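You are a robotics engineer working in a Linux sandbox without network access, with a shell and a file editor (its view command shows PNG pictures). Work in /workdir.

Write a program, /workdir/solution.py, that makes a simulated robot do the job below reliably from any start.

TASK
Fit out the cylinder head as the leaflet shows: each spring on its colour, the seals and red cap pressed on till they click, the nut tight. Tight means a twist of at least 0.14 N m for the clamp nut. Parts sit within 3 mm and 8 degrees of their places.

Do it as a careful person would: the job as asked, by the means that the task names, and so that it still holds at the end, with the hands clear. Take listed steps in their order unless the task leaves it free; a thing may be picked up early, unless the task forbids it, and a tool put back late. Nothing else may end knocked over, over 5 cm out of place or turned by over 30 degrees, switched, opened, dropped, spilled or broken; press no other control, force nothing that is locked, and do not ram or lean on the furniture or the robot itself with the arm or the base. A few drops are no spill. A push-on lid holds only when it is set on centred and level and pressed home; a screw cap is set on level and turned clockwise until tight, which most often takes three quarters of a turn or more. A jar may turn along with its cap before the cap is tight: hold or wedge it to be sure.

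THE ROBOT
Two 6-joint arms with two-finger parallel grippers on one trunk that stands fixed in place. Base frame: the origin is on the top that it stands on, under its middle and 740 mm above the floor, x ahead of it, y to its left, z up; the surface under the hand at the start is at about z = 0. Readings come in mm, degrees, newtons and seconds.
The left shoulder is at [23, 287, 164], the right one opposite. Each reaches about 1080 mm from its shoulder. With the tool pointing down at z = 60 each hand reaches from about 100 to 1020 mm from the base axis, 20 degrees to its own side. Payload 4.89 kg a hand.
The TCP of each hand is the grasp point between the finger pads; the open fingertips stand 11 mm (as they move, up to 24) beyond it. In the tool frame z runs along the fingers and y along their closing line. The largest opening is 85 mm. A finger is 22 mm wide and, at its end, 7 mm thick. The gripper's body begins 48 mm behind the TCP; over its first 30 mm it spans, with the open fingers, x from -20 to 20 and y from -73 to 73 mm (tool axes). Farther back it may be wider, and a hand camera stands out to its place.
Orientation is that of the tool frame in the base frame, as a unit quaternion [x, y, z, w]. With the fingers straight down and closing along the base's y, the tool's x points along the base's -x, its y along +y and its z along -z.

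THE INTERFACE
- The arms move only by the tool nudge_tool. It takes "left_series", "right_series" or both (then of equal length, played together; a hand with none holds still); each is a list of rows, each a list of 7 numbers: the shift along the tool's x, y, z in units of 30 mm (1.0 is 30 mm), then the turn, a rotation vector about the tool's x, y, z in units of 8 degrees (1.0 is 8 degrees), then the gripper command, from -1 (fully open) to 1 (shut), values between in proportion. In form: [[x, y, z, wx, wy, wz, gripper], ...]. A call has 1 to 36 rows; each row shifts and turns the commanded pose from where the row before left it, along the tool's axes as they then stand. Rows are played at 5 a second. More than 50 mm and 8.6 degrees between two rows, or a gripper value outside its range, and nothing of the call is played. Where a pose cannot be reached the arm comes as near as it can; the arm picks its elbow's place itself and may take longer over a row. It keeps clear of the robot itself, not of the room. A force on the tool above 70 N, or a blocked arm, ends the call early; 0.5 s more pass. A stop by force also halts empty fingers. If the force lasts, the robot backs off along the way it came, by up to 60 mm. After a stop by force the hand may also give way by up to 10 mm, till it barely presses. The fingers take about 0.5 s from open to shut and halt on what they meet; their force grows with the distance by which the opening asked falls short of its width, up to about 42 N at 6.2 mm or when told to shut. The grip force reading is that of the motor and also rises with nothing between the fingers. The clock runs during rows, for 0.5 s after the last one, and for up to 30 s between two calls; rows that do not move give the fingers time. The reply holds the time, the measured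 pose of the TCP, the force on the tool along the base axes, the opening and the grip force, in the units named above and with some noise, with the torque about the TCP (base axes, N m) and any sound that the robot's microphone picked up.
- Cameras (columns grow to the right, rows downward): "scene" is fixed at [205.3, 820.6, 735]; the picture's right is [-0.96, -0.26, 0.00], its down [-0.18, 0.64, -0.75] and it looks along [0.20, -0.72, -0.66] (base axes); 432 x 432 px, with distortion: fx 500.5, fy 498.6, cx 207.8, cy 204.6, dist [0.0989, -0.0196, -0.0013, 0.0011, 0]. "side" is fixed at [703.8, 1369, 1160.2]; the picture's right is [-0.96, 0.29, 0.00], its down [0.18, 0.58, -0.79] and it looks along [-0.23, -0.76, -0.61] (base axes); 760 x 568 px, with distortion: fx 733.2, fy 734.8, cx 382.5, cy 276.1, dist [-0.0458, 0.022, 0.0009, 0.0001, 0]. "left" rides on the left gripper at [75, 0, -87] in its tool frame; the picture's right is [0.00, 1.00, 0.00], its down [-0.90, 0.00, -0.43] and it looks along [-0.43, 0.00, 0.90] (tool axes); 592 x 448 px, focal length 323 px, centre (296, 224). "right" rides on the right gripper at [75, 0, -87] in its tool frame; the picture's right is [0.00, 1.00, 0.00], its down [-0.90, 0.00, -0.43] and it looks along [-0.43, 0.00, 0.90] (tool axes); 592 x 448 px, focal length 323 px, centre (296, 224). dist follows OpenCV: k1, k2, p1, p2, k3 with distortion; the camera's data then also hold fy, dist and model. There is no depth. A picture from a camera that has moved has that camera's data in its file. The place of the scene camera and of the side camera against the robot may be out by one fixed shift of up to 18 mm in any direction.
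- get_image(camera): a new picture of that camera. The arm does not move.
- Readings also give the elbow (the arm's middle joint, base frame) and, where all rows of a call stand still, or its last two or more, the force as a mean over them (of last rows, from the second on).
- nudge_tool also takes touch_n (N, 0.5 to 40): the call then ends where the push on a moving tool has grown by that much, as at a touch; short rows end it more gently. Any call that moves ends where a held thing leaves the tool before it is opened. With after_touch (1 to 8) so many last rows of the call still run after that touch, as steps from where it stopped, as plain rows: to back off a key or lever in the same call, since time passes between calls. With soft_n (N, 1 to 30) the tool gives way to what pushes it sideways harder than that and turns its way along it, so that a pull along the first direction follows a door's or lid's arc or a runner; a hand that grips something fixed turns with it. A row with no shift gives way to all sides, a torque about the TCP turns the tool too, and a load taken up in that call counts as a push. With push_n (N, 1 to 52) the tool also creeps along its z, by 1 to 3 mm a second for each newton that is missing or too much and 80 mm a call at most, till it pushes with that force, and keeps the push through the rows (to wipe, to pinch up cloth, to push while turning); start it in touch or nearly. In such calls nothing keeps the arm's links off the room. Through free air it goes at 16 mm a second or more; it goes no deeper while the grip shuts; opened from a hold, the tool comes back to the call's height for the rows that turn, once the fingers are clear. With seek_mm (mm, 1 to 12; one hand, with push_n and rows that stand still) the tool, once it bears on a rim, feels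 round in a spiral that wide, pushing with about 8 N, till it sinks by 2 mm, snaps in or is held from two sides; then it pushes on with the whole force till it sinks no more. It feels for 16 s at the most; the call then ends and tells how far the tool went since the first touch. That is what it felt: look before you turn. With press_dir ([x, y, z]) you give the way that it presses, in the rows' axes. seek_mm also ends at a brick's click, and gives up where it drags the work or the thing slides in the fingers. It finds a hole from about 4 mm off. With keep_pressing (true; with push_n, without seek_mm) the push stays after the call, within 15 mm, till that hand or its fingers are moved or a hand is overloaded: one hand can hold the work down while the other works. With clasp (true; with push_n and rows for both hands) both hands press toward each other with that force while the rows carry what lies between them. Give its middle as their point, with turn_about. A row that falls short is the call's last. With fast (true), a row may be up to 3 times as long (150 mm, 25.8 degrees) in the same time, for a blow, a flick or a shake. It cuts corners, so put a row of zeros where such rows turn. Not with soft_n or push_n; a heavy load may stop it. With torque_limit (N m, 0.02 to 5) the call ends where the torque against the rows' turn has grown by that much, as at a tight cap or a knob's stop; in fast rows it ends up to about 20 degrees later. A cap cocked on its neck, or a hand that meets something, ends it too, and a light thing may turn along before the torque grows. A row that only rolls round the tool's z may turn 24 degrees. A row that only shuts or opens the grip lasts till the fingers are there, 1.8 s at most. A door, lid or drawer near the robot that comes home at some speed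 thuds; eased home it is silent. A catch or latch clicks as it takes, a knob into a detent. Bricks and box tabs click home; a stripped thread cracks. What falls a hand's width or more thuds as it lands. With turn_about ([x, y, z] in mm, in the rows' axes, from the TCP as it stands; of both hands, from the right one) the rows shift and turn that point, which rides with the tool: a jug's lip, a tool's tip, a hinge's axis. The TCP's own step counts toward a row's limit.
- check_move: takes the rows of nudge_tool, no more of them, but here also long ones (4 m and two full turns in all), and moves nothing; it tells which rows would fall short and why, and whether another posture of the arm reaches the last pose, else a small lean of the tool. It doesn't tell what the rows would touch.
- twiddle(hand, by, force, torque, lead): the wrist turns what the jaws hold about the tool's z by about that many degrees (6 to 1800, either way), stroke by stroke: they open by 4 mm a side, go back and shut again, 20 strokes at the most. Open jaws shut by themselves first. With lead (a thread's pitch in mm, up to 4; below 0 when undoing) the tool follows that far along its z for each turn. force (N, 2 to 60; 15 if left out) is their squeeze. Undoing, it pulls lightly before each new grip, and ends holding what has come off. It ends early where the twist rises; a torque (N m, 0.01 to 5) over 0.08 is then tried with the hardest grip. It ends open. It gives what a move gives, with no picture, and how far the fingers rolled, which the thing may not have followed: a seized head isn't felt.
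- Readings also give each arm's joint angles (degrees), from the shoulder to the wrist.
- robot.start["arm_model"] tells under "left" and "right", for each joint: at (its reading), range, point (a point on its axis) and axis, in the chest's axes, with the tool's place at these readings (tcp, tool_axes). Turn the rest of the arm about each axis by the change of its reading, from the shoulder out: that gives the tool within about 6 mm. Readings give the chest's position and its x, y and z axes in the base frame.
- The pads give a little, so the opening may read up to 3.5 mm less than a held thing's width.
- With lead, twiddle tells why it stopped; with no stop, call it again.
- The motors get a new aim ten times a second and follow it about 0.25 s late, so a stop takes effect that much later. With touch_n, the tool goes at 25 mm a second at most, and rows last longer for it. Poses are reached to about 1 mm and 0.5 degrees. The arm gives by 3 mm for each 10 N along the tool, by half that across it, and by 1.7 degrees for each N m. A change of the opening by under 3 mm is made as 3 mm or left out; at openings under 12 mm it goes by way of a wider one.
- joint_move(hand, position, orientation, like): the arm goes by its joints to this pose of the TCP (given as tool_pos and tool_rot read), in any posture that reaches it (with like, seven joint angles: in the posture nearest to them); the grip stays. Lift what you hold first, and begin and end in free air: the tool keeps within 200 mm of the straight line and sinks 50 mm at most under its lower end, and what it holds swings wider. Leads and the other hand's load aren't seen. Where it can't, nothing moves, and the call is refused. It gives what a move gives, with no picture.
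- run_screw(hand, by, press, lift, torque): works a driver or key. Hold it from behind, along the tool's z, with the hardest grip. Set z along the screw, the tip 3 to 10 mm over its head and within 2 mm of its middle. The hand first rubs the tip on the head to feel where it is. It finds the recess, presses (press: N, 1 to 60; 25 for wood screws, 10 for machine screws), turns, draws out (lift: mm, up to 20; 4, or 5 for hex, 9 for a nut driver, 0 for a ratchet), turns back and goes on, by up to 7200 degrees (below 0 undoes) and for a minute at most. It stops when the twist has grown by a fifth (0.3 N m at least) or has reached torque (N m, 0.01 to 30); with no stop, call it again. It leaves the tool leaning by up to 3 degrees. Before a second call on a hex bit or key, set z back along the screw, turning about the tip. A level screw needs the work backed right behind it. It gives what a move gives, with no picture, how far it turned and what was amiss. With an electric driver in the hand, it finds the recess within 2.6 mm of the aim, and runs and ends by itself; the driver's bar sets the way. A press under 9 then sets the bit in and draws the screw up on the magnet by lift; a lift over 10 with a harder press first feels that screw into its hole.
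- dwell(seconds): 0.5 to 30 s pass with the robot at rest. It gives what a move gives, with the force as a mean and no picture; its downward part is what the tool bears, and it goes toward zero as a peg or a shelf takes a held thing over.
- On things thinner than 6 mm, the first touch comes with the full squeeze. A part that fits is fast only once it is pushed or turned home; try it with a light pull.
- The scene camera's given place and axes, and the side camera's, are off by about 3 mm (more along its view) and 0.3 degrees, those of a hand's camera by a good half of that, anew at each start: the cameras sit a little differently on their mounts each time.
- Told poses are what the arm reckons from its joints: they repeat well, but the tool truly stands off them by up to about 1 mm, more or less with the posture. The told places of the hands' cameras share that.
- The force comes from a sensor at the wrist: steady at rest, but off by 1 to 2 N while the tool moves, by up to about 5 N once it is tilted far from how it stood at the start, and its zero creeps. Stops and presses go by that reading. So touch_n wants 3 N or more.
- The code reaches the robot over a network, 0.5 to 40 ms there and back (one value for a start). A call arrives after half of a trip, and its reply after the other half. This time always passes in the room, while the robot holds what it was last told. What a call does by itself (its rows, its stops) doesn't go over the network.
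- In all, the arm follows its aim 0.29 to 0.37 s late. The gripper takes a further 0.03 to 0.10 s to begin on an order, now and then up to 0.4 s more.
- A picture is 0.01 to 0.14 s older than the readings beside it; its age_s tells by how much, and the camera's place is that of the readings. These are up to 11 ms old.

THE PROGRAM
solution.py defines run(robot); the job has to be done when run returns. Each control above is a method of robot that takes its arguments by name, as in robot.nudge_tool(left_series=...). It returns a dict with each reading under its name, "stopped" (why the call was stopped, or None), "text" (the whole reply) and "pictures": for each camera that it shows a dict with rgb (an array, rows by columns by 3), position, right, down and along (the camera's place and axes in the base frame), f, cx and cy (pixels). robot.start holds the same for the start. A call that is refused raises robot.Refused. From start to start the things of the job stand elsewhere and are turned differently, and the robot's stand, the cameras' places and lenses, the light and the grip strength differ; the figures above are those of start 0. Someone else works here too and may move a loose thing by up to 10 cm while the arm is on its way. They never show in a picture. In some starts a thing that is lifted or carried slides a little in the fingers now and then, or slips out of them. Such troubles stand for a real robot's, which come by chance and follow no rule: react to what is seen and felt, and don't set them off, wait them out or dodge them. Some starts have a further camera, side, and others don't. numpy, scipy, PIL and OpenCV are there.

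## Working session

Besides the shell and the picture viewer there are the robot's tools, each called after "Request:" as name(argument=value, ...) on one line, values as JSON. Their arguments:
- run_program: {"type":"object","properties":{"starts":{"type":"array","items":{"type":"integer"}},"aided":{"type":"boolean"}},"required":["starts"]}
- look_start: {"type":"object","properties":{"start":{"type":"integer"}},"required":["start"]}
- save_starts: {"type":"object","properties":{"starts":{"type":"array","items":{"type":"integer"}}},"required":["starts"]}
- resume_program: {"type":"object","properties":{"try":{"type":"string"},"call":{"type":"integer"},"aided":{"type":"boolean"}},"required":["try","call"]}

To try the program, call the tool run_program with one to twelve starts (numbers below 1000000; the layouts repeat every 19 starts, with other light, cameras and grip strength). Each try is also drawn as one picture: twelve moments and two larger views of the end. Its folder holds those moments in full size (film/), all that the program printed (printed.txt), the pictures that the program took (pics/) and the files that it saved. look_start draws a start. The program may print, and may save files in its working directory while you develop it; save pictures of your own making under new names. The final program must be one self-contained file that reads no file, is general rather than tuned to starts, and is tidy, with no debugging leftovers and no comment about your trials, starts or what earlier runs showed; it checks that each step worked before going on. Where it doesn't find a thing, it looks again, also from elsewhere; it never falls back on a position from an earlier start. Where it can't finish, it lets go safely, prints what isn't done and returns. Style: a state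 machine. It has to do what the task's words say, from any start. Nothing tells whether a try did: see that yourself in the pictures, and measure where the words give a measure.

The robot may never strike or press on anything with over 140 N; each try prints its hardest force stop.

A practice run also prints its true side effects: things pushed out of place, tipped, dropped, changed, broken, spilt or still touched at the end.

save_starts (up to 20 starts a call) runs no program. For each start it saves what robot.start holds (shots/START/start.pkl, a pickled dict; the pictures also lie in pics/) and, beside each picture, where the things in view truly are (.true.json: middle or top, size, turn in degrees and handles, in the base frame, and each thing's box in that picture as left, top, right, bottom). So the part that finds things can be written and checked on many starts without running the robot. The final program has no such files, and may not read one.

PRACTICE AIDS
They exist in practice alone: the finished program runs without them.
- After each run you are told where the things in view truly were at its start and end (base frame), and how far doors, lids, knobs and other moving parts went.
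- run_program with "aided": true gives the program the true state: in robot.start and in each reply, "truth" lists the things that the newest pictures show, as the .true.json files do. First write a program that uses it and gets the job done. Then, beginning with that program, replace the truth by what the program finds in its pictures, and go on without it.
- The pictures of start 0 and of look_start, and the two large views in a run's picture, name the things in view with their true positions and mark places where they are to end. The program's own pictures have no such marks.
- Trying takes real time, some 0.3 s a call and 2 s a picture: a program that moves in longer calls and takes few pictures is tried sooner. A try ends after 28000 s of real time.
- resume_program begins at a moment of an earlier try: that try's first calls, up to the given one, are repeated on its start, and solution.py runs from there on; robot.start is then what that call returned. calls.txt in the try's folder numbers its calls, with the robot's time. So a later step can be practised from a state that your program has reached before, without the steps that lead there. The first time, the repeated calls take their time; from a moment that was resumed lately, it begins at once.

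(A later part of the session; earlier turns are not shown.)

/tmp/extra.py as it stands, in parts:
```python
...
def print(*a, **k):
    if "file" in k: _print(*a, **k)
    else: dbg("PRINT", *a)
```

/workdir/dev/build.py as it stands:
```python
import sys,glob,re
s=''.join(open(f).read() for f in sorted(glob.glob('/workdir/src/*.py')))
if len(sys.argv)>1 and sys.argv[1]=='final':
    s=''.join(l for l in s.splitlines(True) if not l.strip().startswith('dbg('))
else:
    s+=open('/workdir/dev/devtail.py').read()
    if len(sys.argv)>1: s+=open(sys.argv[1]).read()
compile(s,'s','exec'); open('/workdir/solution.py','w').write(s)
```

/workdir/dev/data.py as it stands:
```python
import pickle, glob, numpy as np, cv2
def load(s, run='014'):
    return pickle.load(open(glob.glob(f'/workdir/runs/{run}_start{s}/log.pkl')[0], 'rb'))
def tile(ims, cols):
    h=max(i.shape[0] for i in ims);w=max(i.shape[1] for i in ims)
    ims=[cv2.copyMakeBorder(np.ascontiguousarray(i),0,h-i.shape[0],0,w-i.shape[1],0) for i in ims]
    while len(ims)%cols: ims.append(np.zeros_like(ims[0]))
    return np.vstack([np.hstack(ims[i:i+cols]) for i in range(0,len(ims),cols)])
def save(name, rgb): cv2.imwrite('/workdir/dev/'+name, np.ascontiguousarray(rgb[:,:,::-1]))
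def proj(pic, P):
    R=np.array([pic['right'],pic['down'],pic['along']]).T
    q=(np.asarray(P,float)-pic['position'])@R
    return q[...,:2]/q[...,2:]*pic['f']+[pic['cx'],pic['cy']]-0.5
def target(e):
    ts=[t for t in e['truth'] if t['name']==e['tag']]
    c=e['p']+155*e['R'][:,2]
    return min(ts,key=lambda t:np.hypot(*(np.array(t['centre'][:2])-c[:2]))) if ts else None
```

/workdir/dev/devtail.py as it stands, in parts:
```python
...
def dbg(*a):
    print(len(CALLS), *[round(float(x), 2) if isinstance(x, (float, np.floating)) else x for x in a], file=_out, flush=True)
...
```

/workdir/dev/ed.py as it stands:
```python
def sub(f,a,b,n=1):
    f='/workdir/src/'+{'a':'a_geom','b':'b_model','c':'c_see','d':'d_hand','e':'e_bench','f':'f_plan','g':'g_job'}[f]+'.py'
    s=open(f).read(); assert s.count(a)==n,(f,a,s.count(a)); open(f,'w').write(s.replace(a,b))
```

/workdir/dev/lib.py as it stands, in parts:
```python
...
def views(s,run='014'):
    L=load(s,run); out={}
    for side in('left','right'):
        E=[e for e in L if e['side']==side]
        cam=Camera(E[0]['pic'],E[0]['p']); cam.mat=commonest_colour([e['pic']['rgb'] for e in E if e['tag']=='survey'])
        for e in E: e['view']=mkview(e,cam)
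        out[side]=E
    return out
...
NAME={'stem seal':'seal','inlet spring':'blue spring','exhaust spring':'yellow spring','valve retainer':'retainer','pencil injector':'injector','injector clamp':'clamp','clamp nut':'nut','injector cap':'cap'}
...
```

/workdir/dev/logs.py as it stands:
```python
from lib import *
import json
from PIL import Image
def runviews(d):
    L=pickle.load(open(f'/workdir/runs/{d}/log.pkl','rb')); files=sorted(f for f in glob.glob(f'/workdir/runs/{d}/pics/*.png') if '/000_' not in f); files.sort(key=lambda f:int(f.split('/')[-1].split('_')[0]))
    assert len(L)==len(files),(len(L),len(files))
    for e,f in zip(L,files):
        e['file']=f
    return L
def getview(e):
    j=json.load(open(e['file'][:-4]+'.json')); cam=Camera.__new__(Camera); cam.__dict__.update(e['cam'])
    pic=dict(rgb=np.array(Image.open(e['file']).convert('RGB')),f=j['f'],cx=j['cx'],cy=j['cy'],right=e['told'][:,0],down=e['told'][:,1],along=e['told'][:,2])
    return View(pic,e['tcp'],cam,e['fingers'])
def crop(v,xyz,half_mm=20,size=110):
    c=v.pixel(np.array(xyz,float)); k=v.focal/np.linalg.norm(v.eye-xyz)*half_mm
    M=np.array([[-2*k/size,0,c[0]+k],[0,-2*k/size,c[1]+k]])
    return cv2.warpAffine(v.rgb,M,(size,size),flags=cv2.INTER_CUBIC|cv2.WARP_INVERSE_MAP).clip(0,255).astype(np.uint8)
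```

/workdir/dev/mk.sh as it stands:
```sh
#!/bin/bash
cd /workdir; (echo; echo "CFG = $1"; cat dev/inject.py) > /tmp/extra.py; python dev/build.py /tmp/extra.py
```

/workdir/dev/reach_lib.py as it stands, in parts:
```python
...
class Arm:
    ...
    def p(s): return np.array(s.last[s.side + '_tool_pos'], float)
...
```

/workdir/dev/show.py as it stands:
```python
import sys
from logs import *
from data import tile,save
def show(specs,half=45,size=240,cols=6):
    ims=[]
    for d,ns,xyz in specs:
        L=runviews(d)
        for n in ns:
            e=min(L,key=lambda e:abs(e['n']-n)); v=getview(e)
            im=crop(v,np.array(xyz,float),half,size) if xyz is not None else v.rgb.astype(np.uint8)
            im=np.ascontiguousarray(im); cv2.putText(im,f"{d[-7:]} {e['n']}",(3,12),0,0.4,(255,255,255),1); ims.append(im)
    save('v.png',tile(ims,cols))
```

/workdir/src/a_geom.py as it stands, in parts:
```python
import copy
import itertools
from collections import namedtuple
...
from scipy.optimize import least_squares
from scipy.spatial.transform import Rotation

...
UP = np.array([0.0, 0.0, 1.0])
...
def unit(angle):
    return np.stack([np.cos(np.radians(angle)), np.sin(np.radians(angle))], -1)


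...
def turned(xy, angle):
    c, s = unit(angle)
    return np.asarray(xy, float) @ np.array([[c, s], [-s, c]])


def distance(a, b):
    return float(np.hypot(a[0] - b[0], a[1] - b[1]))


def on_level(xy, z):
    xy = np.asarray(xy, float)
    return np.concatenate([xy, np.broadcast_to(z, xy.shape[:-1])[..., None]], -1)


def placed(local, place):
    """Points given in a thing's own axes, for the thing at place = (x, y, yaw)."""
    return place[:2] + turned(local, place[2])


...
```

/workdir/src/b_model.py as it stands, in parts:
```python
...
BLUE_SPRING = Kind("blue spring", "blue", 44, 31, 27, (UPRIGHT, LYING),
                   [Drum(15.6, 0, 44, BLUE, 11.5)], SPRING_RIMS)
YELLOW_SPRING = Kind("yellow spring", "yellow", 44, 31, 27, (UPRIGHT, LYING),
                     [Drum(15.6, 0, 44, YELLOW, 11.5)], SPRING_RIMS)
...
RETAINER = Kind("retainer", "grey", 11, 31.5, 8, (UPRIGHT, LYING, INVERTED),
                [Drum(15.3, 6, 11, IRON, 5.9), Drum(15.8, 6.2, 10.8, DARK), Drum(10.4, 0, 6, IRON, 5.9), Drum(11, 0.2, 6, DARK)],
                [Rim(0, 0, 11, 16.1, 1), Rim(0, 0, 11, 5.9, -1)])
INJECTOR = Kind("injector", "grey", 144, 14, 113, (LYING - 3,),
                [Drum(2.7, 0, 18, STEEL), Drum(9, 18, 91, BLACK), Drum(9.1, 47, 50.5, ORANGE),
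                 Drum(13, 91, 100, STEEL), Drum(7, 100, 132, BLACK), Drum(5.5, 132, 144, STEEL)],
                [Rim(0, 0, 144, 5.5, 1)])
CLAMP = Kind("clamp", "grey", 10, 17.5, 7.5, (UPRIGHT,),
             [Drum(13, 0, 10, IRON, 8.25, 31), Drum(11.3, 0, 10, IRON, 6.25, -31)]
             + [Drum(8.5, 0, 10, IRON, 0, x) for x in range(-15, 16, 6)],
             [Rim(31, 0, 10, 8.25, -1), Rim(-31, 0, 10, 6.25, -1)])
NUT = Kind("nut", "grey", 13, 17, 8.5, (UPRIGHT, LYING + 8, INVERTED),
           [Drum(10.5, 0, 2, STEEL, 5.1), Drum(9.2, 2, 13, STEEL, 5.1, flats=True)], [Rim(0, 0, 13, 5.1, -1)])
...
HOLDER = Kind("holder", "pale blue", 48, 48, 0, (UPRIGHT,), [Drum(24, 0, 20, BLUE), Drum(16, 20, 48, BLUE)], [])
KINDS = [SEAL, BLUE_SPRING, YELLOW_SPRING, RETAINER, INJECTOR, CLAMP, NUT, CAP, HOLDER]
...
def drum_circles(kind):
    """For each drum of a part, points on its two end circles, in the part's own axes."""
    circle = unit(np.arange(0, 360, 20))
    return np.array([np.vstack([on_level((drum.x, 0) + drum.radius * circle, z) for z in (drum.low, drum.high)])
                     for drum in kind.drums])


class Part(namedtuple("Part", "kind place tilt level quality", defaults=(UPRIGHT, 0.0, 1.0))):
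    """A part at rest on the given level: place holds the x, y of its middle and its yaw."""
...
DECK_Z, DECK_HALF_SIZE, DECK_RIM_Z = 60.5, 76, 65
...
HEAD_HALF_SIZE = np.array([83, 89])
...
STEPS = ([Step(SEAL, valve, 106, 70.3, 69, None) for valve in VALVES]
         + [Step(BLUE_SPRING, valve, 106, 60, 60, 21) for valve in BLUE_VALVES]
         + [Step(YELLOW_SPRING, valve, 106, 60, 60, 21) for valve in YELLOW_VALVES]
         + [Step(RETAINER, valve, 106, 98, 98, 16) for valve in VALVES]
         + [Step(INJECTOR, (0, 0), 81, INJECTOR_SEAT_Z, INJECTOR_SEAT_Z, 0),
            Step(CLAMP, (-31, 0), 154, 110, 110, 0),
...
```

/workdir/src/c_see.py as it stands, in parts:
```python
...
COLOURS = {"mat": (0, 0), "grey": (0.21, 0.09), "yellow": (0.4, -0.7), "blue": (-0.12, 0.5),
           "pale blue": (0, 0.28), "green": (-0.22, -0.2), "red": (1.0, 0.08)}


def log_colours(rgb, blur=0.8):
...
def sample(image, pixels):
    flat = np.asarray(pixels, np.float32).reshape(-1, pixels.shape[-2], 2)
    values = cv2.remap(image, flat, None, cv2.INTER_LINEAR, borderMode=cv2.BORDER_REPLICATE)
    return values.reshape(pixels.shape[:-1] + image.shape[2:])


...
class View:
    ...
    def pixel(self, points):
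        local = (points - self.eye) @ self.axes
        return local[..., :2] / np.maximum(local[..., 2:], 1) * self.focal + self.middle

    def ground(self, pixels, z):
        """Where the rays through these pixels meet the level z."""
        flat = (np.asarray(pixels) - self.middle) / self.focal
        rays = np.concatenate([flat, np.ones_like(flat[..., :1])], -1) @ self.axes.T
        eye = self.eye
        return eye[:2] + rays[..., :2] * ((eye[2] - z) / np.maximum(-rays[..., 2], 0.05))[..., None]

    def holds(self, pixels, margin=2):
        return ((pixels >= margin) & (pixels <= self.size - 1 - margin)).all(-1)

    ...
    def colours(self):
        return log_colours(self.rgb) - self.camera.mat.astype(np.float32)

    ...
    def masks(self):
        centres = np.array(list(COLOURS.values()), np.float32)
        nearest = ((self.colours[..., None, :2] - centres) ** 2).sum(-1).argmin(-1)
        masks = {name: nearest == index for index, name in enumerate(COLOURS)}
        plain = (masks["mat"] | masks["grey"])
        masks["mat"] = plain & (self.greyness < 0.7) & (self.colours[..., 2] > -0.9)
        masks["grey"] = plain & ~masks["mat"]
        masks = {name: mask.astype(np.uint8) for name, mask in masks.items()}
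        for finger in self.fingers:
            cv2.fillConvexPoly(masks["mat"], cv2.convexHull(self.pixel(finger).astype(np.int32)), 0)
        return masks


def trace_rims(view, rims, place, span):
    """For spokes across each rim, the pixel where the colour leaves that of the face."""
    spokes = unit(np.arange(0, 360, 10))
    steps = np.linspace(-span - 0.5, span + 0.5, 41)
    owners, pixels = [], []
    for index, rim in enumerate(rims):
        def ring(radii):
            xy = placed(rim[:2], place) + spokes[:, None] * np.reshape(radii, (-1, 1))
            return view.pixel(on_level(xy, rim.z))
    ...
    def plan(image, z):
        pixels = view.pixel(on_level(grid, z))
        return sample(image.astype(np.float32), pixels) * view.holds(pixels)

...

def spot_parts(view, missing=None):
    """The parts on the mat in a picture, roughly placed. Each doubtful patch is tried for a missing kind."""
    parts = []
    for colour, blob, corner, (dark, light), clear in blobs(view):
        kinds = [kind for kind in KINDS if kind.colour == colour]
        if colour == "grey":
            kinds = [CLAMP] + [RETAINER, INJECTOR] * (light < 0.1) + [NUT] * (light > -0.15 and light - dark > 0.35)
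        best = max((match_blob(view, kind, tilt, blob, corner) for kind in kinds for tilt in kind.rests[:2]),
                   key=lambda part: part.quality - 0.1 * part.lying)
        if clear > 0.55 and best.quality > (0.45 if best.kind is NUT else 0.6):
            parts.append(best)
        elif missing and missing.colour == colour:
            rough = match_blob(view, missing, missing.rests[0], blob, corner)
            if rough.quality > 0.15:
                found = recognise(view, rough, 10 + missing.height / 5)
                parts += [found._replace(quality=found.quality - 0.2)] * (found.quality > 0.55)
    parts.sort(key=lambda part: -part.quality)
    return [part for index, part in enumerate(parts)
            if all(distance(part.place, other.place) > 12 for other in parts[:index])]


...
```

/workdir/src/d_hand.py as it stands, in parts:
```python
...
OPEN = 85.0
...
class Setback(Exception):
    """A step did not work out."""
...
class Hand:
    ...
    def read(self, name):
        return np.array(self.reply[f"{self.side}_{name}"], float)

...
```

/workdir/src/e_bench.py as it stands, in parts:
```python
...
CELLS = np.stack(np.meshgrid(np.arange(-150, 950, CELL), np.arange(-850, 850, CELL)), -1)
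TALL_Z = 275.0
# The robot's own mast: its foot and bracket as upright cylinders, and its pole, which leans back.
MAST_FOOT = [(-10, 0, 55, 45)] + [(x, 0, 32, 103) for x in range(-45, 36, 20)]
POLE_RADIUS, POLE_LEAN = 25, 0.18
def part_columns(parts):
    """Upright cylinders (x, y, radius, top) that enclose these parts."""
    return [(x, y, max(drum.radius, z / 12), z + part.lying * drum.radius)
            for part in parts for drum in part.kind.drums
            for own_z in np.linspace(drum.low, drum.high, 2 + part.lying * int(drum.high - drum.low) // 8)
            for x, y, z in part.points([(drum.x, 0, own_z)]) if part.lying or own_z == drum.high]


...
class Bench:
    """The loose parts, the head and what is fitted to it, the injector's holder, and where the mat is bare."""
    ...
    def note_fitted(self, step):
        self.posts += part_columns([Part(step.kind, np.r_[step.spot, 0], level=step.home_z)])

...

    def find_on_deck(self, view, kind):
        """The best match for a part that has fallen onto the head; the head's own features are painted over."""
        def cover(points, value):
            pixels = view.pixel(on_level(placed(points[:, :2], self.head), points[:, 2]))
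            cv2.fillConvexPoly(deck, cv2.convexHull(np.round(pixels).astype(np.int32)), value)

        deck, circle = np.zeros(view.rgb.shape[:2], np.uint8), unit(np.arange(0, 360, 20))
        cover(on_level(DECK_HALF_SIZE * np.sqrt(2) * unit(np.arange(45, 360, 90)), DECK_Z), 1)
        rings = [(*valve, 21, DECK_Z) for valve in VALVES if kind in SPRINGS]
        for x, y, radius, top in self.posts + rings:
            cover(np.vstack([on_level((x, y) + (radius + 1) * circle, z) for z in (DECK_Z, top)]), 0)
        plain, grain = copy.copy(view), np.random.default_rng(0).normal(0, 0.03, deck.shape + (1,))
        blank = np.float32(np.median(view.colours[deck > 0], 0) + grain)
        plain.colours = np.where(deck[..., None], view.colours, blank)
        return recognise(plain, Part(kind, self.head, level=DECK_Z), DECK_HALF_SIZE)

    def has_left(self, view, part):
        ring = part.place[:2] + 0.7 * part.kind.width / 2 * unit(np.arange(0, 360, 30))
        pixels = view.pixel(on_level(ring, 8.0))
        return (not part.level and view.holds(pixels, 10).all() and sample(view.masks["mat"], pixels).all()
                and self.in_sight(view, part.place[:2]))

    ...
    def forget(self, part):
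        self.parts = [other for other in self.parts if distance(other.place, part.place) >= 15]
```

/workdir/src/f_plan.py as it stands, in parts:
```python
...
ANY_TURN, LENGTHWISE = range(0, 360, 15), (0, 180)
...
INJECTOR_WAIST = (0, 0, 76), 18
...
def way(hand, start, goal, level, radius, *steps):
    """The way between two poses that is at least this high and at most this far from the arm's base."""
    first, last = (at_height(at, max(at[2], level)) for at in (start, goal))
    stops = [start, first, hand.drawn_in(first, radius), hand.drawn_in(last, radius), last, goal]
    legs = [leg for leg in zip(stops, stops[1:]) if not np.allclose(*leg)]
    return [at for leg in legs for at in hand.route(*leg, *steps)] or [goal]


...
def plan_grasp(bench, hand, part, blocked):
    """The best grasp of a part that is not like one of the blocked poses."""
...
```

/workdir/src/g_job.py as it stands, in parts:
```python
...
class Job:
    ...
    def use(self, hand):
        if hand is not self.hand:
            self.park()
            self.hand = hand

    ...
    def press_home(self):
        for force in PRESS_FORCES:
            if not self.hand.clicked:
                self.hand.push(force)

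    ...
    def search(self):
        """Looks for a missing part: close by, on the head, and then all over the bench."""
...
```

```bash
cd /workdir && awk '$1>455 && $1<505' runs/029_start8/dbg.txt | grep -v state | cut -c1-150; echo; awk '$1>220 && $1<370' runs/029_start3/dbg.txt | grep "plan\|gripped\|set down" | cut -c1-150 | sed 's/Grasp(at=array//' | uniq -f1; cd dev; python - <<'E'
from show import *
L=runviews('029_start8')
for e in L:
    if 455<e['n']<520: print(e['n'],[(t['centre'],t['tilt']) for t in e['truth'] if 'seal' in t['name'] and t['centre'][2]!=77])
E
```

```text
457    heard: thud
457 ODD injected drop seal [368. -45. 165.] from head [ -2. -95.]
458 PRINT Setback: injected
464 plan [388.43 -97.73 151.61] 0 Grasp(at=array([388.43, -97.73,  26.73, 451.61,   0.  ]), width=17, opening=31.0, swing=None)
467 recognised 0 [387.31 -97.4  151.61] 0.83
468 plan [387.36 -97.2  151.61] 0 Grasp(at=array([387.36, -97.2 ,  26.73, 451.61,   0.  ]), width=17, opening=31.0, swing=None)
476 gripped [-0.26 -0.1   0.07] 17.3 51.9 [ 0.9 -0.1  0.4]
480 head [370.12  50.09  -0.09] 0.65
488 felt [ 0.53 -0.1  23.7 ] [ 1.  -0.3 -0.6]
489    stopped: nudge_tool stopped in row 4 (right hand): it sank and bears again, or is held from two sides; the commanded pose is now the measured o
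489    pushed 10 [ 1.8 -0.6  1.4] [338.   14.6  96.8] 16.7
489 sought [ 0.03 -0.17 -0.3 ] [ 1.8 -0.6  1.4]
494    heard: snap
494 neck [ 0.23 -0.24  2.37] 8.2 [ 0.4 -0.3  5.9]
494 PRINT Setback: no seal is on the valve

227 plan [ 467.95 -281.26  143.48] 0 ([ 467.95, -281.26,   26.73,  338.48,    0.  ]), width=17, opening=31.0, swing=None)
231 plan [ 465.9  -280.32  149.48] 94 ([ 465.9 , -280.32,   27.59,  329.48,    0.  ]), width=17, opening=31.0, swing=0)
246 gripped [ 0.7  -0.08  0.41] 17.2 47.7 [ 0.3 -0.8  0. ]
249 set down at [ 510.76 -310.01   28.    -30.16    0.  ]
257 plan [ 510.05 -310.3   150.08] 94 ([ 504.52, -307.12,   26.61,  330.08,   25.  ]), width=17, opening=31.0, swing=-80)
261 plan [ 510.73 -310.    148.58] 94 ([ 505.29, -306.68,   26.61,  328.58,   25.  ]), width=17, opening=31.0, swing=-80)
269 gripped [-0.29  0.08  0.09] 17.2 47.7 [-1.1 -0.9  1.3]
272 set down at [ 496.9  -340.61   22.9    -1.46  -55.  ]
280 plan [ 480.02 -339.7  -181.71] 0 ([ 480.02, -339.7 ,   26.73,   -1.71,    0.  ]), width=17, opening=31.0, swing=None)
284 plan [ 481.41 -339.35 -181.71] 0 ([ 481.41, -339.35,   26.73,   -1.71,    0.  ]), width=17, opening=31.0, swing=None)
299 gripped [ 1.09  0.65 -0.13] 17.2 47.7 [ 0.2 -0.1 -0.2]
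327 plan [ 565.62   48.31 -157.86] 0 ([565.62,  48.31,  26.73, -22.86,   0.  ]), width=17, opening=31.0, swing=None)
331 plan [565.35  49.37  19.14] 94 ([554.98,  45.77,  26.94, 199.14, -15.  ]), width=17, opening=31.0, swing=0)
335 plan [565.33  49.02  19.14] 94 ([554.96,  45.42,  26.94, 199.14, -15.  ]), width=17, opening=31.0, swing=0)
347 gripped [-0.06  0.08 -0.14] 17.2 47.9 [-1.1  0.8  1.9]
350 set down at [ 322.75  191.72   26.8  -130.87  -15.  ]
358 plan [329.6  199.6   49.09] 94 ([338.31, 209.65,  22.91,  49.09, -55.  ]), width=17, opening=31.0, swing=80)
362 plan [328.03 197.84  49.09] 94 ([336.73, 207.88,  22.91,  49.09, -55.  ]), width=17, opening=31.0, swing=80)
463 [([387.0, -98.0, 8.0], 0)]
467 [([387.0, -98.0, 8.0], 0)]
480 [([337.0, 16.0, 172.0], 1)]
500 []
505 []
508 []
511 []
514 []
517 []
```

```bash
cd /workdir/dev && python - <<'E'
from ed import sub
sub('g','''        step, hand = self.steps[0], self.hand
        for neck_z in (11, 12.5, 10):
''','''        step, hand = self.steps[0], self.hand
        self.on_head = False
        for neck_z in (11, 12.5, 9):
''')
sub('g','''            if hand.read("opening") < 12.5:
                self.on_head = False
                raise Setback("no seal is on the valve")
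            self.press_home()
''','''            if hand.read("opening") > 12.5:
                self.press_home()
''')
sub('g','''        self.on_head = False
        for neck_z''','''        widths = []
        for neck_z''')
sub('g','''            if hand.read("opening") > 12.5:
                self.press_home()
''','''            widths.append(hand.read("opening"))
            if widths[-1] > 12.5:
                self.press_home()
''')
sub('g','''            raise Setback("the seal does not click")
''','''            self.on_head = max(widths) > 12.5
            raise Setback("the seal does not click" if self.on_head else "no seal is on the valve")
''')
sub('g','''    def measure(self, view):''','''    def plan(self):
        """Plans a grasp of the chosen part with either hand, or else of a neighbour that is in its way."""
        by_distance = sorted(self.bench.parts, key=lambda part: distance(part.place, self.part.place))
        neighbours = [part for part in by_distance if 1 < distance(part.place, self.part.place) < 80]
        hands = sorted(self.hands, key=lambda hand: hand is not self.hand)
        for part, hand in itertools.product([self.part] + neighbours, hands):
            self.use(hand)
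            self.grasp = plan_grasp(self.bench, hand, part, self.blocked)
            dbg("plan", part.kind.name, part.place, part.tilt, self.grasp)
            if self.grasp:
                self.part = part
                return
        self.bench.forget(self.part)
        self.blocked = []
        raise Setback(f"the {self.part.kind.name} is out of reach")

    def measure(self, view):''')
sub('g','''        hand, looks = self.hand, []
        while True:
            self.grasp = plan_grasp(self.bench, hand, self.part, self.blocked)
            dbg("plan", self.part.place, self.part.tilt, self.grasp)
            if self.grasp is None:
                self.bench.forget(self.part)
                self.blocked = []
                raise Setback(f"the {self.part.kind.name} is out of reach")
''','''        looks = []
        while True:
            self.plan()
''')
sub('g',"            hand.width = OPEN\n            part = self.measure","            self.hand.width = OPEN\n            part = self.measure")
sub('g','''        if swing is None:
            return self.carry
        return''','''        if swing is None and part.kind is self.steps[0].kind:
            return self.carry
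        return''')
sub('g','''        return self.stand_injector if part.kind is INJECTOR and swing else self.put_down''','''        return self.stand_injector if part.kind is INJECTOR and swing != 0 else self.put_down''')
sub('f','''            ways = [(LENGTHWISE, *INJECTOR_WAIST)] * part.lying
''','''            ways = [(LENGTHWISE, *INJECTOR_WAIST), (LENGTHWISE, (0, 0, 50), 18), (LENGTHWISE, None, None)] * part.lying
''')
E
./mk.sh '{"p":{"seal":0.0,"blue spring":1,"yellow spring":1,"retainer":1},"head":1,"most":1}'
```

```text
(no output)
```

Request:
run_program(starts=[1,5,8,11,15], aided=true)

```text
start 1: the program ran to its end; ended at 1252 s after 959 calls; force stops 0; side effects: none; picture: runs/030_start1/film.png
truly, at the start (base frame, mm): inlet spring middle [68.0, -87.0, 22.0], turned -49.0 degrees; valve retainer middle [186.0, -25.0, 6.0], turned 9.0 degrees; inlet spring middle [284.0, 328.0, 22.0], turned -132.0 degrees; valve retainer middle [316.0, 461.0, 6.0], turned -84.0 degrees; exhaust spring middle [243.0, 107.0, 22.0], turned -65.0 degrees; valve retainer middle [451.0, 320.0, 6.0], turned -35.0 degrees; exhaust spring middle [101.0, 177.0, 22.0], turned -11.0 degrees; valve retainer middle [292.0, 177.0, 6.0], turned -38.0 degrees; pencil injector middle [400.0, -240.0, 76.0], turned -90.0 degrees; injector clamp middle [528.0, -160.0, 5.0], turned -82.0 degrees; stem seal middle [463.0, -411.0, 8.0], turned 151.0 degrees; stem seal middle [409.0, -473.0, 8.0], turned 40.0 degrees; stem seal middle [290.0, -167.0, 8.0], turned -177.0 degrees; stem seal middle [293.0, -278.0, 8.0], turned 146.0 degrees; clamp nut middle [245.0, -434.0, 7.0], turned 45.0 degrees; injector cap middle [248.0, -391.0, 9.0], turned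 -176.0 degrees
truly, at the end (base frame, mm): inlet spring middle [352.0, -15.0, 82.0], turned -125.0 degrees; valve retainer middle [352.0, -85.0, 104.0], turned 16.0 degrees; inlet spring middle [288.0, -15.0, 82.0], turned -51.0 degrees; valve retainer middle [288.0, -85.0, 104.0], turned 76.0 degrees; exhaust spring middle [352.0, -85.0, 82.0], turned 54.0 degrees; valve retainer middle [353.0, -15.0, 104.0], turned -46.0 degrees; exhaust spring middle [288.0, -85.0, 82.0], turned 106.0 degrees; valve retainer middle [288.0, -15.0, 104.0], turned -149.0 degrees; pencil injector middle [400.0, -240.0, 76.0], turned -90.0 degrees; injector clamp middle [528.0, -160.0, 5.0], turned -82.0 degrees; stem seal middle [352.0, -85.0, 77.0], turned 169.0 degrees; stem seal middle [288.0, -15.0, 77.0], turned 70.0 degrees; stem seal middle [352.0, -15.0, 77.0], turned 102.0 degrees; stem seal middle [288.0, -85.0, 77.0], turned 144.0 degrees; clamp nut middle [245.0, -434.0, 7.0], turned 45.0 degrees; injector cap middle [248.0, -391.0, 9.0], turned -176.0 degrees

start 5: the program ran to its end; ended at 1258 s after 1096 calls; force stops 0; side effects: none; picture: runs/030_start5/film.png
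truly, at the start (base frame, mm): inlet spring middle [308.0, 405.0, 22.0], turned -31.0 degrees; valve retainer middle [182.0, 343.0, 6.0], turned -66.0 degrees; inlet spring middle [330.0, 106.0, 22.0], turned 74.0 degrees; valve retainer middle [451.0, -47.0, 6.0], turned 115.0 degrees; exhaust spring middle [289.0, 267.0, 22.0], turned 91.0 degrees; valve retainer middle [464.0, 41.0, 6.0], turned 66.0 degrees; exhaust spring middle [456.0, 191.0, 22.0], turned 64.0 degrees; valve retainer middle [435.0, 363.0, 6.0], turned -123.0 degrees; pencil injector middle [400.0, -240.0, 76.0], turned -90.0 degrees; injector clamp middle [173.0, 36.0, 5.0], turned 173.0 degrees; stem seal middle [219.0, 76.0, 8.0], turned 119.0 degrees; stem seal middle [171.0, -219.0, 8.0], turned -149.0 degrees; stem seal middle [110.0, -287.0, 8.0], turned -69.0 degrees; stem seal middle [191.0, -375.0, 8.0], turned 116.0 degrees; clamp nut middle [294.0, -318.0, 7.0], turned -100.0 degrees; injector cap middle [253.0, -292.0, 9.0], turned 18.0 degrees
truly, at the end (base frame, mm): inlet spring middle [288.0, -15.0, 82.0], turned -133.0 degrees; valve retainer middle [182.0, 343.0, 6.0], turned -66.0 degrees; inlet spring middle [352.0, -16.0, 82.0], turned -74.0 degrees; valve retainer middle [451.0, -47.0, 6.0], turned 115.0 degrees; exhaust spring middle [362.0, 30.0, 90.0], turned 88.0 degrees; valve retainer middle [464.0, 41.0, 6.0], turned 66.0 degrees; exhaust spring middle [352.0, -85.0, 82.0], turned 82.0 degrees; valve retainer middle [435.0, 363.0, 6.0], turned -123.0 degrees; pencil injector middle [400.0, -240.0, 76.0], turned -90.0 degrees; injector clamp middle [173.0, 36.0, 5.0], turned 173.0 degrees; stem seal middle [288.0, -15.0, 77.0], turned 132.0 degrees; stem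 seal middle [288.0, -85.0, 77.0], turned 156.0 degrees; stem seal middle [352.0, -15.0, 77.0], turned -45.0 degrees; stem seal middle [352.0, -85.0, 77.0], turned 143.0 degrees; clamp nut middle [294.0, -318.0, 7.0], turned -100.0 degrees; injector cap middle [253.0, -292.0, 9.0], turned 18.0 degrees

start 8: the program ran to its end; ended at 1353 s after 1012 calls; force stops 0; side effects: none; picture: runs/030_start8/film.png
truly, at the start (base frame, mm): inlet spring middle [305.0, 416.0, 22.0], turned 169.0 degrees; valve retainer middle [185.0, -121.0, 6.0], turned 41.0 degrees; inlet spring middle [167.0, 222.0, 22.0], turned 70.0 degrees; valve retainer middle [462.0, 370.0, 6.0], turned 142.0 degrees; exhaust spring middle [403.0, 191.0, 22.0], turned -169.0 degrees; valve retainer middle [320.0, 177.0, 6.0], turned -165.0 degrees; exhaust spring middle [279.0, 270.0, 22.0], turned 175.0 degrees; valve retainer middle [387.0, 247.0, 6.0], turned 163.0 degrees; pencil injector middle [450.0, -140.0, 76.0], turned -90.0 degrees; injector clamp middle [546.0, -152.0, 5.0], turned -102.0 degrees; stem seal middle [442.0, -208.0, 8.0], turned -176.0 degrees; stem seal middle [315.0, -113.0, 8.0], turned 120.0 degrees; stem seal middle [358.0, -302.0, 8.0], turned 103.0 degrees; stem seal middle [227.0, -304.0, 8.0], turned -13.0 degrees; clamp nut middle [261.0, -173.0, 7.0], turned 90.0 degrees; injector cap middle [448.0, -375.0, 9.0], turned -175.0 degrees
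truly, at the end (base frame, mm): inlet spring middle [338.0, 85.0, 82.0], turned 162.0 degrees; valve retainer middle [402.0, 85.0, 104.0], turned 0.0 degrees; inlet spring middle [402.0, 85.0, 82.0], turned 46.0 degrees; valve retainer middle [338.0, 15.0, 104.0], turned -118.0 degrees; exhaust spring middle [338.0, 15.0, 82.0], turned -50.0 degrees; valve retainer middle [402.0, 15.0, 104.0], turned -32.0 degrees; exhaust spring middle [401.0, 15.0, 82.0], turned 172.0 degrees; valve retainer middle [338.0, 85.0, 104.0], turned -67.0 degrees; pencil injector middle [450.0, -140.0, 76.0], turned -90.0 degrees; injector clamp middle [546.0, -152.0, 5.0], turned -102.0 degrees; stem seal middle [338.0, 85.0, 77.0], turned -142.0 degrees; stem seal middle [402.0, 85.0, 77.0], turned 72.0 degrees; stem seal middle [402.0, 15.0, 77.0], turned 104.0 degrees; stem seal middle [338.0, 15.0, 77.0], turned -2.0 degrees; clamp nut middle [261.0, -173.0, 7.0], turned 90.0 degrees; injector cap middle [448.0, -375.0, 9.0], turned -175.0 degrees

start 11: the program ran to its end; ended at 1075 s after 852 calls; force stops 0; side effects: none; picture: runs/030_start11/film.png
truly, at the start (base frame, mm): inlet spring middle [352.0, 171.0, 22.0], turned 146.0 degrees; valve retainer middle [419.0, 427.0, 6.0], turned 163.0 degrees; inlet spring middle [204.0, 237.0, 22.0], turned 171.0 degrees; valve retainer middle [341.0, 339.0, 6.0], turned 38.0 degrees; exhaust spring middle [238.0, 472.0, 22.0], turned -34.0 degrees; valve retainer middle [316.0, 246.0, 6.0], turned -54.0 degrees; exhaust spring middle [363.0, 486.0, 22.0], turned 77.0 degrees; valve retainer middle [424.0, 262.0, 6.0], turned -168.0 degrees; pencil injector middle [450.0, -190.0, 76.0], turned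 -90.0 degrees; injector clamp middle [322.0, -119.0, 5.0], turned 91.0 degrees; stem seal middle [237.0, -332.0, 8.0], turned 144.0 degrees; stem seal middle [350.0, -214.0, 8.0], turned -74.0 degrees; stem seal middle [196.0, -102.0, 8.0], turned -75.0 degrees; stem seal middle [444.0, -130.0, 8.0], turned 172.0 degrees; clamp nut middle [545.0, -234.0, 7.0], turned 19.0 degrees; injector cap middle [229.0, -415.0, 9.0], turned -70.0 degrees
truly, at the end (base frame, mm): inlet spring middle [403.0, 35.0, 82.0], turned 88.0 degrees; valve retainer middle [419.0, 427.0, 6.0], turned 163.0 degrees; inlet spring middle [339.0, 35.0, 82.0], turned -35.0 degrees; valve retainer middle [341.0, 339.0, 6.0], turned 38.0 degrees; exhaust spring middle [403.0, -35.0, 82.0], turned -92.0 degrees; valve retainer middle [316.0, 246.0, 6.0], turned -54.0 degrees; exhaust spring middle [478.0, -56.0, 15.0], turned -156.0 degrees; valve retainer middle [424.0, 262.0, 6.0], turned -168.0 degrees; pencil injector middle [450.0, -190.0, 76.0], turned -90.0 degrees; injector clamp middle [322.0, -119.0, 5.0], turned 91.0 degrees; stem seal middle [339.0, -35.0, 77.0], turned 139.0 degrees; stem seal middle [339.0, 35.0, 77.0], turned -90.0 degrees; stem seal middle [403.0, -35.0, 77.0], turned -114.0 degrees; stem seal middle [403.0, 35.0, 77.0], turned -139.0 degrees; clamp nut middle [545.0, -234.0, 7.0], turned 19.0 degrees; injector cap middle [229.0, -415.0, 9.0], turned -70.0 degrees

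start 15: the program ran to its end; ended at 992 s after 883 calls; force stops 0; side effects: none; picture: runs/030_start15/film.png
truly, at the start (base frame, mm): inlet spring middle [424.0, 143.0, 22.0], turned -152.0 degrees; valve retainer middle [193.0, 22.0, 6.0], turned -174.0 degrees; inlet spring middle [120.0, 237.0, 22.0], turned 96.0 degrees; valve retainer middle [460.0, 246.0, 6.0], turned 45.0 degrees; exhaust spring middle [193.0, -71.0, 22.0], turned -179.0 degrees; valve retainer middle [195.0, 344.0, 6.0], turned 45.0 degrees; exhaust spring middle [364.0, 184.0, 22.0], turned 109.0 degrees; valve retainer middle [204.0, 151.0, 6.0], turned -70.0 degrees; pencil injector middle [450.0, -190.0, 76.0], turned -90.0 degrees; injector clamp middle [560.0, -58.0, 5.0], turned -49.0 degrees; stem seal middle [449.0, -392.0, 8.0], turned 53.0 degrees; stem seal middle [399.0, -406.0, 8.0], turned 153.0 degrees; stem seal middle [428.0, -255.0, 8.0], turned 175.0 degrees; stem seal middle [261.0, -112.0, 8.0], turned 91.0 degrees; clamp nut middle [377.0, -270.0, 7.0], turned -24.0 degrees; injector cap middle [186.0, -226.0, 9.0], turned -93.0 degrees
truly, at the end (base frame, mm): inlet spring middle [402.0, 35.0, 82.0], turned -180.0 degrees; valve retainer middle [193.0, 22.0, 6.0], turned -174.0 degrees; inlet spring middle [347.0, 62.0, 86.0], turned 88.0 degrees; valve retainer middle [460.0, 246.0, 6.0], turned 45.0 degrees; exhaust spring middle [193.0, -71.0, 22.0], turned -179.0 degrees; valve retainer middle [195.0, 344.0, 6.0], turned 45.0 degrees; exhaust spring middle [364.0, 184.0, 22.0], turned 109.0 degrees; valve retainer middle [204.0, 151.0, 6.0], turned -70.0 degrees; pencil injector middle [450.0, -190.0, 76.0], turned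 -90.0 degrees; injector clamp middle [560.0, -58.0, 5.0], turned -49.0 degrees; stem seal middle [402.0, 35.0, 77.0], turned 72.0 degrees; stem seal middle [338.0, 35.0, 77.0], turned 178.0 degrees; stem seal middle [402.0, -35.0, 77.0], turned -133.0 degrees; stem seal middle [338.0, -35.0, 77.0], turned 63.0 degrees; clamp nut middle [377.0, -270.0, 7.0], turned -24.0 degrees; injector cap middle [186.0, -226.0, 9.0], turned -93.0 degrees
```

```bash
cd /workdir; python dev/brief.py 030 260
```

```text
030_start1 DONE 
  246 DROP blue spring [350 -15 210] from head [31 35] searc 
  319 DROP blue spring [318 12 173] from head [-2 62] searc deck0/0.81 deck0/0.82 deck0/0.67 deck0/0.81 put_d 
  437 DROP yellow spring [308 -8 185] from head [-12 42] searc 
  503 DROP yellow spring [270 -70 205] from head [-50 -20] searc r90/0.84 put_d <549 inspect: the left arm finds no way to its goal> <557 inspect: the left arm finds no way to its goal> 
  625 DROP retainer [304 -10 214] from head [-16 40] 
  650 SLIP carry searc r90/0.38 searc 
  719 SLIP carry 
  719 DROP retainer [392 214 148] from head [72 264] searc r180/0.78 r180/0.72 put_d r90/0.42 
  815 SLIP carry 
  815 DROP retainer [416 215 123] from head [96 265] searc r0/0.52 put_d 
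  910 DROP retainer [342 -12 162] from head [23 38] searc
030_start5 LEFT 5 spring put_d 
  162 SLIP put_down searc put_d <213 pick: the fingers did not close on the seal> searc r94/0.83 put_d r94/0.85 put_d 
  422 DROP blue spring [351 -15 211] from head [32 35] searc r90/0.83 put_d 
  521 DROP blue spring [288 -14 213] from head [-31 35] searc r90/0.87 put_d 
  622 DROP yellow spring [359 -38 198] from head [39 12] searc
030_start8 DONE put_d 
  318 DROP blue spring [356 86 199] from head [-14 36] searc r90/0.8 put_d 
  428 DROP blue spring [337 85 211] from head [-33 35] searc put_d r90/0.71 put_d 
  565 DROP yellow spring [339 38 215] from head [-31 -12] searc 
  630 DROP yellow spring [339 14 209] from head [-31 -36] searc 
  686 DROP retainer [383 107 183] from head [13 57] searc deck90/0.71 deck90/0.55 deck90/0.57 deck90/0.58 deck90/0.52 put_d r0/0.24 
  801 DROP retainer [337 84 191] from head [-33 34] searc deck90/0.54 deck90/0.56 deck90/0.53 
  910 DROP retainer [426 54 182] from head [56 4] searc 
  967 DROP retainer [398 22 180] from head [28 -28] searc
030_start11 LEFT 5 spring put_d 
  254 DROP blue spring [403 36 210] from head [33 36] searc r90/0.78 put_d 
  360 DROP blue spring [337 35 209] from head [-33 34] searc r90/0.75 
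  386 SLIP pick searc r90/0.76 put_d r90/0.79 r90/0.8 put_d <467 pick: the fingers did not close on the blue spring> searc 
  540 DROP yellow spring [416 -12 208] from head [46 -13] searc put_d <615 inspect: the yellow spring is out of reach> searc deck0/0.52 deck0/0.6 <653 pick: the fingers did not close on the yellow spring> searc <663 inspect: the yellow spring is out of reach> 
030_start15 LEFT 7 spring 
  251 DROP blue spring [401 36 211] from head [32 35] searc deck90/0.52 deck90/0.54 deck90/0.51 put_d <409 pick: the fingers did not close on the blue spring> searc deck90/0.52 deck90/0.53 deck90/0.55 put_d r90/0.81 put_d 
  544 DROP blue spring [337 35 209] from head [-33 34] searc deck0/0.52 deck0/0.54 deck90/0.59 searc deck0/0.61 deck0/0.54 deck90/0.58 searc deck0/0.52 deck0/0.55 deck90/0.58 searc deck0/0.62 deck0/0.54 deck90/0.53
```

```bash
cd /workdir/dev && python - <<'E'
from show import *
def ns(d,after,k=6):
    L=runviews(d); return [e['n'] for e in L if e['n']>after][:9]
for d,a in(('030_start5',622),('030_start11',600),('030_start15',544),('030_start15',251),('030_start8',801)): print(ns(d,a))
S=[]
for d,a,p in(('030_start5',622,(362,30,90)),('030_start15',544,(347,62,86)),('030_start15',251,(370,20,80)),('030_start8',801,(370,50,80)),('030_start11',600,(478,-56,15))):
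    n=ns(d,a); S.append((d,n[:1]+n[3:8] if a!=600 else n[:6],p))
show(S,half=75,size=220)
E
```

```text
[628, 634, 637, 640, 643, 646, 649, 652, 659]
[620, 623, 626, 629, 632, 635, 638, 641, 658]
[550, 553, 556, 559, 562, 565, 568, 571, 578]
[257, 260, 266, 272, 275, 278, 281, 284, 287]
[807, 810, 813, 816, 819, 822, 825, 828, 831]
```

View /workdir/dev/v.png

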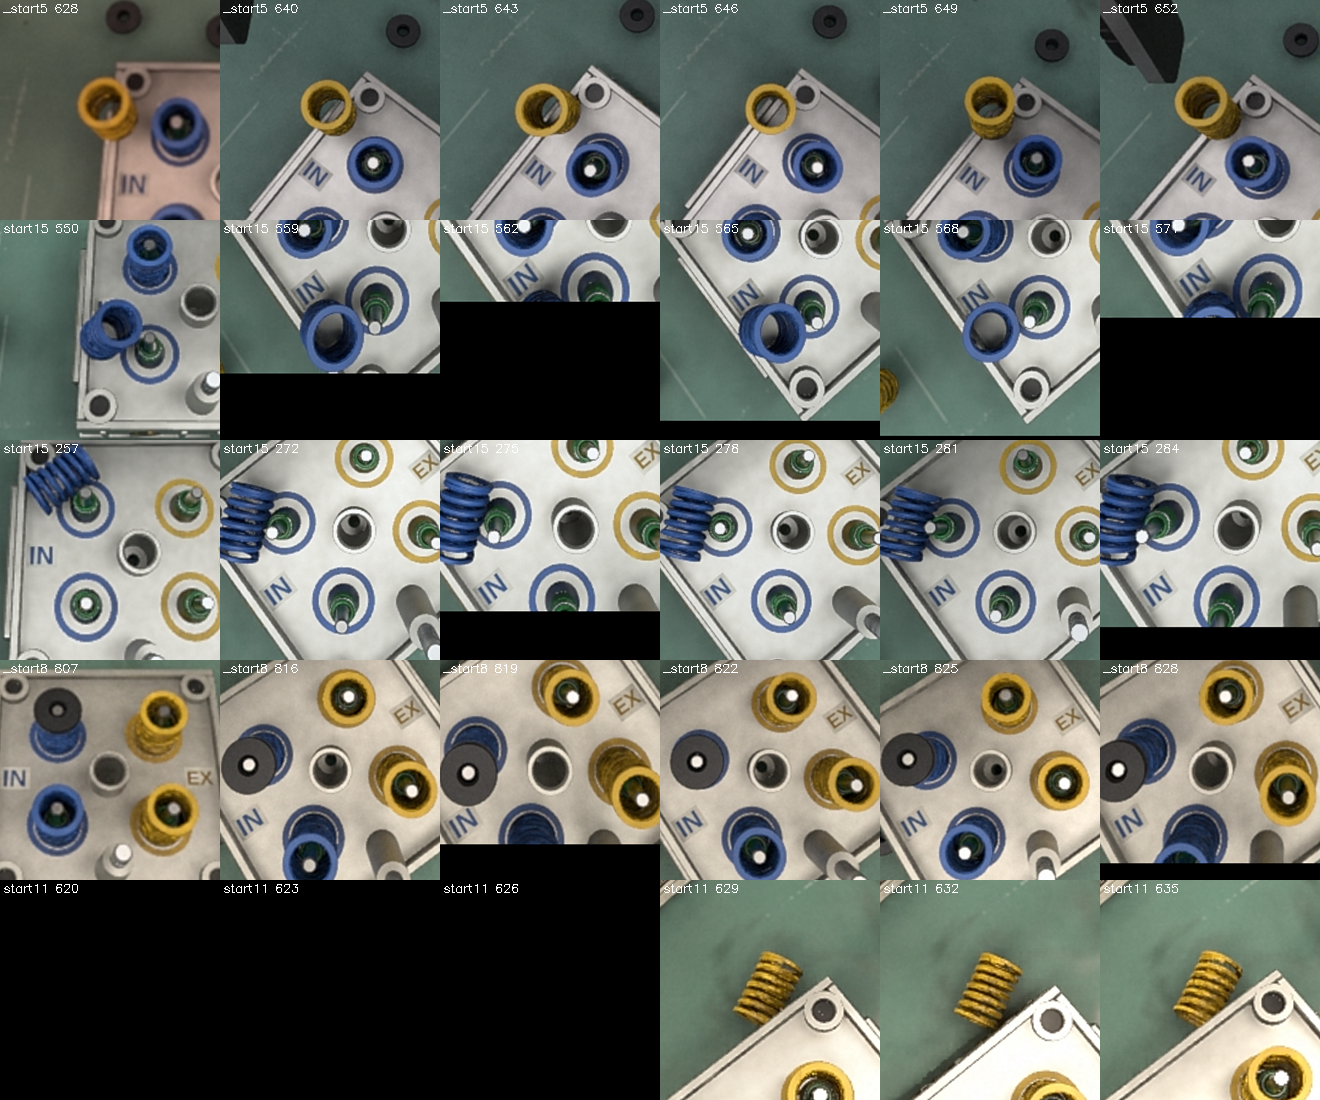

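```bash
cd /workdir/dev && python - <<'E'
from ed import sub
s=open('../src/e_bench.py').read()
i,j=s.index('    def find_on_deck'),s.index('    def has_left')
s=s[:i]+'''    def known_columns(self):
        """All that is known to stand on the bench or on the head, as x, y, radius, top and bottom."""
        posts = [(*placed(post[:2], self.head), *post[2:], DECK_Z) for post in self.posts]
        return posts + [(*column, 0) for column in part_columns(self.parts + [self.holder] * bool(self.holder))]

    def on_head(self, xy):
        return (np.abs(turned(xy - self.head[:2], -self.head[2])) < HEAD_HALF_SIZE).all(-1)

    def unexplained(self, view):
        """The mask of a picture without the fingers, the head's sides and the things that are known."""
        def cover(points, value):
            cv2.fillConvexPoly(mask, cv2.convexHull(np.round(view.pixel(points)).astype(np.int32)), value)

        mask, circle = np.ones(view.rgb.shape[:2], np.uint8), unit(np.arange(0, 360, 20))
        corners = placed(HEAD_HALF_SIZE * list(itertools.product((-1, 1), repeat=2)), self.head)
        cover(np.vstack([on_level(corners, z) for z in (0.0, DECK_Z)]), 0)
        cover(on_level(corners, DECK_Z), 1)
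        for x, y, radius, *levels in self.known_columns():
            cover(np.vstack([on_level((x, y) + (radius + 1) * circle, z) for z in levels]), 0)
        for finger in view.fingers:
            cover(finger, 0)
        return mask

    def find_stray(self, views, kind, centre):
        """The pose, however odd, in which a part best fills the space that has its colour in all the views."""
        span = np.arange(-STRAY_RANGE, STRAY_RANGE, VOXEL)
        voxels = np.stack(np.meshgrid(centre[0] + span, centre[1] + span, span + STRAY_RANGE + VOXEL / 2,
                                      indexing="ij"), -1)[:, :, :int(180 / VOXEL)]
        xy, z = voxels[..., :2], voxels[..., 2]
        votes, voters = 0.0, 0.5
        for view in views:
            pixels = view.pixel(voxels)
            hidden = (z < DECK_Z) & self.on_head(view.ground(pixels, DECK_Z))
            seen = view.holds(pixels) * sample(self.unexplained(view), pixels) * ~hidden
            votes, voters = votes + seen * sample(view.likeness(kind), pixels), voters + seen
        floor = DECK_Z * self.on_head(xy[:, :, :1])
        for x, y, radius, top, _ in self.known_columns():
            floor = np.maximum(floor, top * (np.linalg.norm(xy[:, :, :1] - (x, y), axis=-1) < radius))
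        return fill_space(kind, voxels, np.where(z < floor, 0, votes / voters) ** 2)

'''+s[j:]
open('../src/e_bench.py','w').write(s)
sub('e',"TALL_Z = 275.0\n","TALL_Z = 275.0\nSTRAY_RANGE = 160.0\n")
sub('c','''        return masks

''','''        return masks

    def likeness(self, kind):
        """The mask of all that has the colour of this kind of part."""
        mask = self.masks[kind.colour]
        if kind.colour == "grey" and kind is not NUT:
            light = self.colours[..., 2]
            return mask & (light < np.median(light[self.masks["mat"] > 0]) + 0.1)
        return mask

''')
sub('c','''def spot_parts(view''','''def fill_space(kind, voxels, space):
    """Places and turns a part so that its body takes in most of what a grid of voxels holds."""
    reach = int(np.linalg.norm(drum_circles(kind) - UP * kind.height / 2, axis=-1).max() / VOXEL) + 1
    offsets = VOXEL * np.moveaxis(np.mgrid[(slice(-reach, reach + 1),) * 3], 0, -1)
    fits = []
    for tilt in range(0, 180, 15):
        count = 12 if kind is CLAMP else max(1, round(18 * np.sin(np.radians(tilt))))
        for yaw in np.linspace(0, 360, count, endpoint=False):
            part = Part(kind, np.array([0, 0, yaw]), tilt)
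            x, y, z = np.moveaxis(offsets @ part.axes + UP * kind.height / 2, -1, 0)
            body = np.any([(np.hypot(x - drum.x, y) < drum.radius) & (z >= drum.low) & (z < drum.high)
                           for drum in kind.drums], 0)
            filled = correlate(np.float32(space), np.float32(body / body.sum()), "same", "fft")
            middle = voxels.reshape(-1, 3)[filled.argmax()]
            fits.append(Part(kind, np.r_[middle[:2], yaw], tilt, middle[2] - part.middle[2], filled.max()))
    return max(fits, key=lambda part: part.quality)


def spot_parts(view''')
sub('c','''"red": (1.0, 0.08)}
''','''"red": (1.0, 0.08)}
VOXEL = 3.0
''')
sub('a',"import copy\n","")
sub('a',"from scipy.spatial","from scipy.signal import correlate\nfrom scipy.spatial")
E
cat > stray.py <<'E'
from logs import *
import time,re
def bench_for(d,n,done):
    T=open(f'/workdir/runs/{d}/dbg.txt').read().splitlines()
    h=[l for l in T if re.match(r'\d+ (head|calibrated)',l) and int(l.split()[0])<=n][-1]
    b=Bench([np.array([60,420.]),np.array([60,-420.])]); b.head=np.array(re.search(r'\[(.*?)\]',h)[1].split(),float)
    for s in STEPS[:done]: b.note_fitted(s)
    return b
def test(d,n0,n1,done,kind,centre=None):
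    L=[e for e in runviews(d) if n0<=e['n']<=n1]; b=bench_for(d,n0,done)
    tr={}
    for e in L:
        for t in e['truth']:
            if t['name'] in NAME: tr[(t['name'],*t['centre'])]=t
    K={k.name:k for k in KINDS}
    b.holder=Part(HOLDER,np.r_[b.head[:2]+(80,-190),0])
    cands=[]
    for t in tr.values():
        k=K[NAME[t['name']]]
        if t['tilt']<2 and abs(t['centre'][2]-k.height/2)<2: b.parts.append(Part(k,np.r_[t['centre'][:2],t['yaw']+90]))
        elif k is kind: cands.append((t['centre'],t['tilt']))
    t0=time.time(); p=b.find_stray([getview(e) for e in L],kind,b.head[:2] if centre is None else centre)
    print(d,len(L),kind.name,'mid',p.middle,'tilt',p.tilt,'yaw',p.place[2],'q %.2f'%p.quality,'t %.0f'%(time.time()-t0),min(cands,key=lambda c:np.linalg.norm(c[0]-p.middle),default=None))
if __name__=='__main__':
    test('030_start5',628,652,7,YELLOW_SPRING)
    test('030_start15',550,571,5,BLUE_SPRING)
    test('030_start15',257,284,4,BLUE_SPRING)
    test('030_start8',807,828,9,RETAINER)
    test('030_start8',687,720,8,RETAINER)
    test('030_start11',620,641,7,YELLOW_SPRING)
    test('027_start18',857,900,12,INJECTOR,(220,-100))
    test('027_start13',756,800,12,INJECTOR,(320,-120))
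E
python stray.py
```

```text
030_start5 8 yellow spring mid [363.7   30.32  91.5 ] tilt 0 yaw 0.0 q 0.63 t 4 ([362.0, 30.0, 90.0], 0)
030_start15 8 blue spring mid [347.73  62.79  85.5 ] tilt 15 yaw 288.0 q 0.51 t 3 ([347.0, 62.0, 86.0], 20)
030_start15 8 blue spring mid [419.68  47.34  82.5 ] tilt 165 yaw 72.0 q 0.60 t 4 ([419.0, 52.0, 75.0], 90)
030_start8 8 retainer mid [515.54 162.86 160.5 ] tilt 60 yaw 0.0 q 0.43 t 3 ([402.0, 85.0, 104.0], 0)
030_start8 8 retainer mid [365.96 115.23  76.5 ] tilt 90 yaw 100.0 q 0.87 t 3 ([363.0, 121.0, 70.0], 39)
030_start11 8 yellow spring mid [479.73 -60.47  25.5 ] tilt 15 yaw 144.0 q 0.75 t 4 ([478.0, -55.0, 16.0], 90)
027_start18 12 injector mid [ 69.    4.  115.5] tilt 15 yaw 288.0 q 0.66 t 9 ([240.0, -117.0, 48.0], 50)
027_start13 14 injector mid [ 364.  -175.   106.5] tilt 15 yaw 72.0 q 0.40 t 9 ([361.0, -179.0, 92.0], 19)
```

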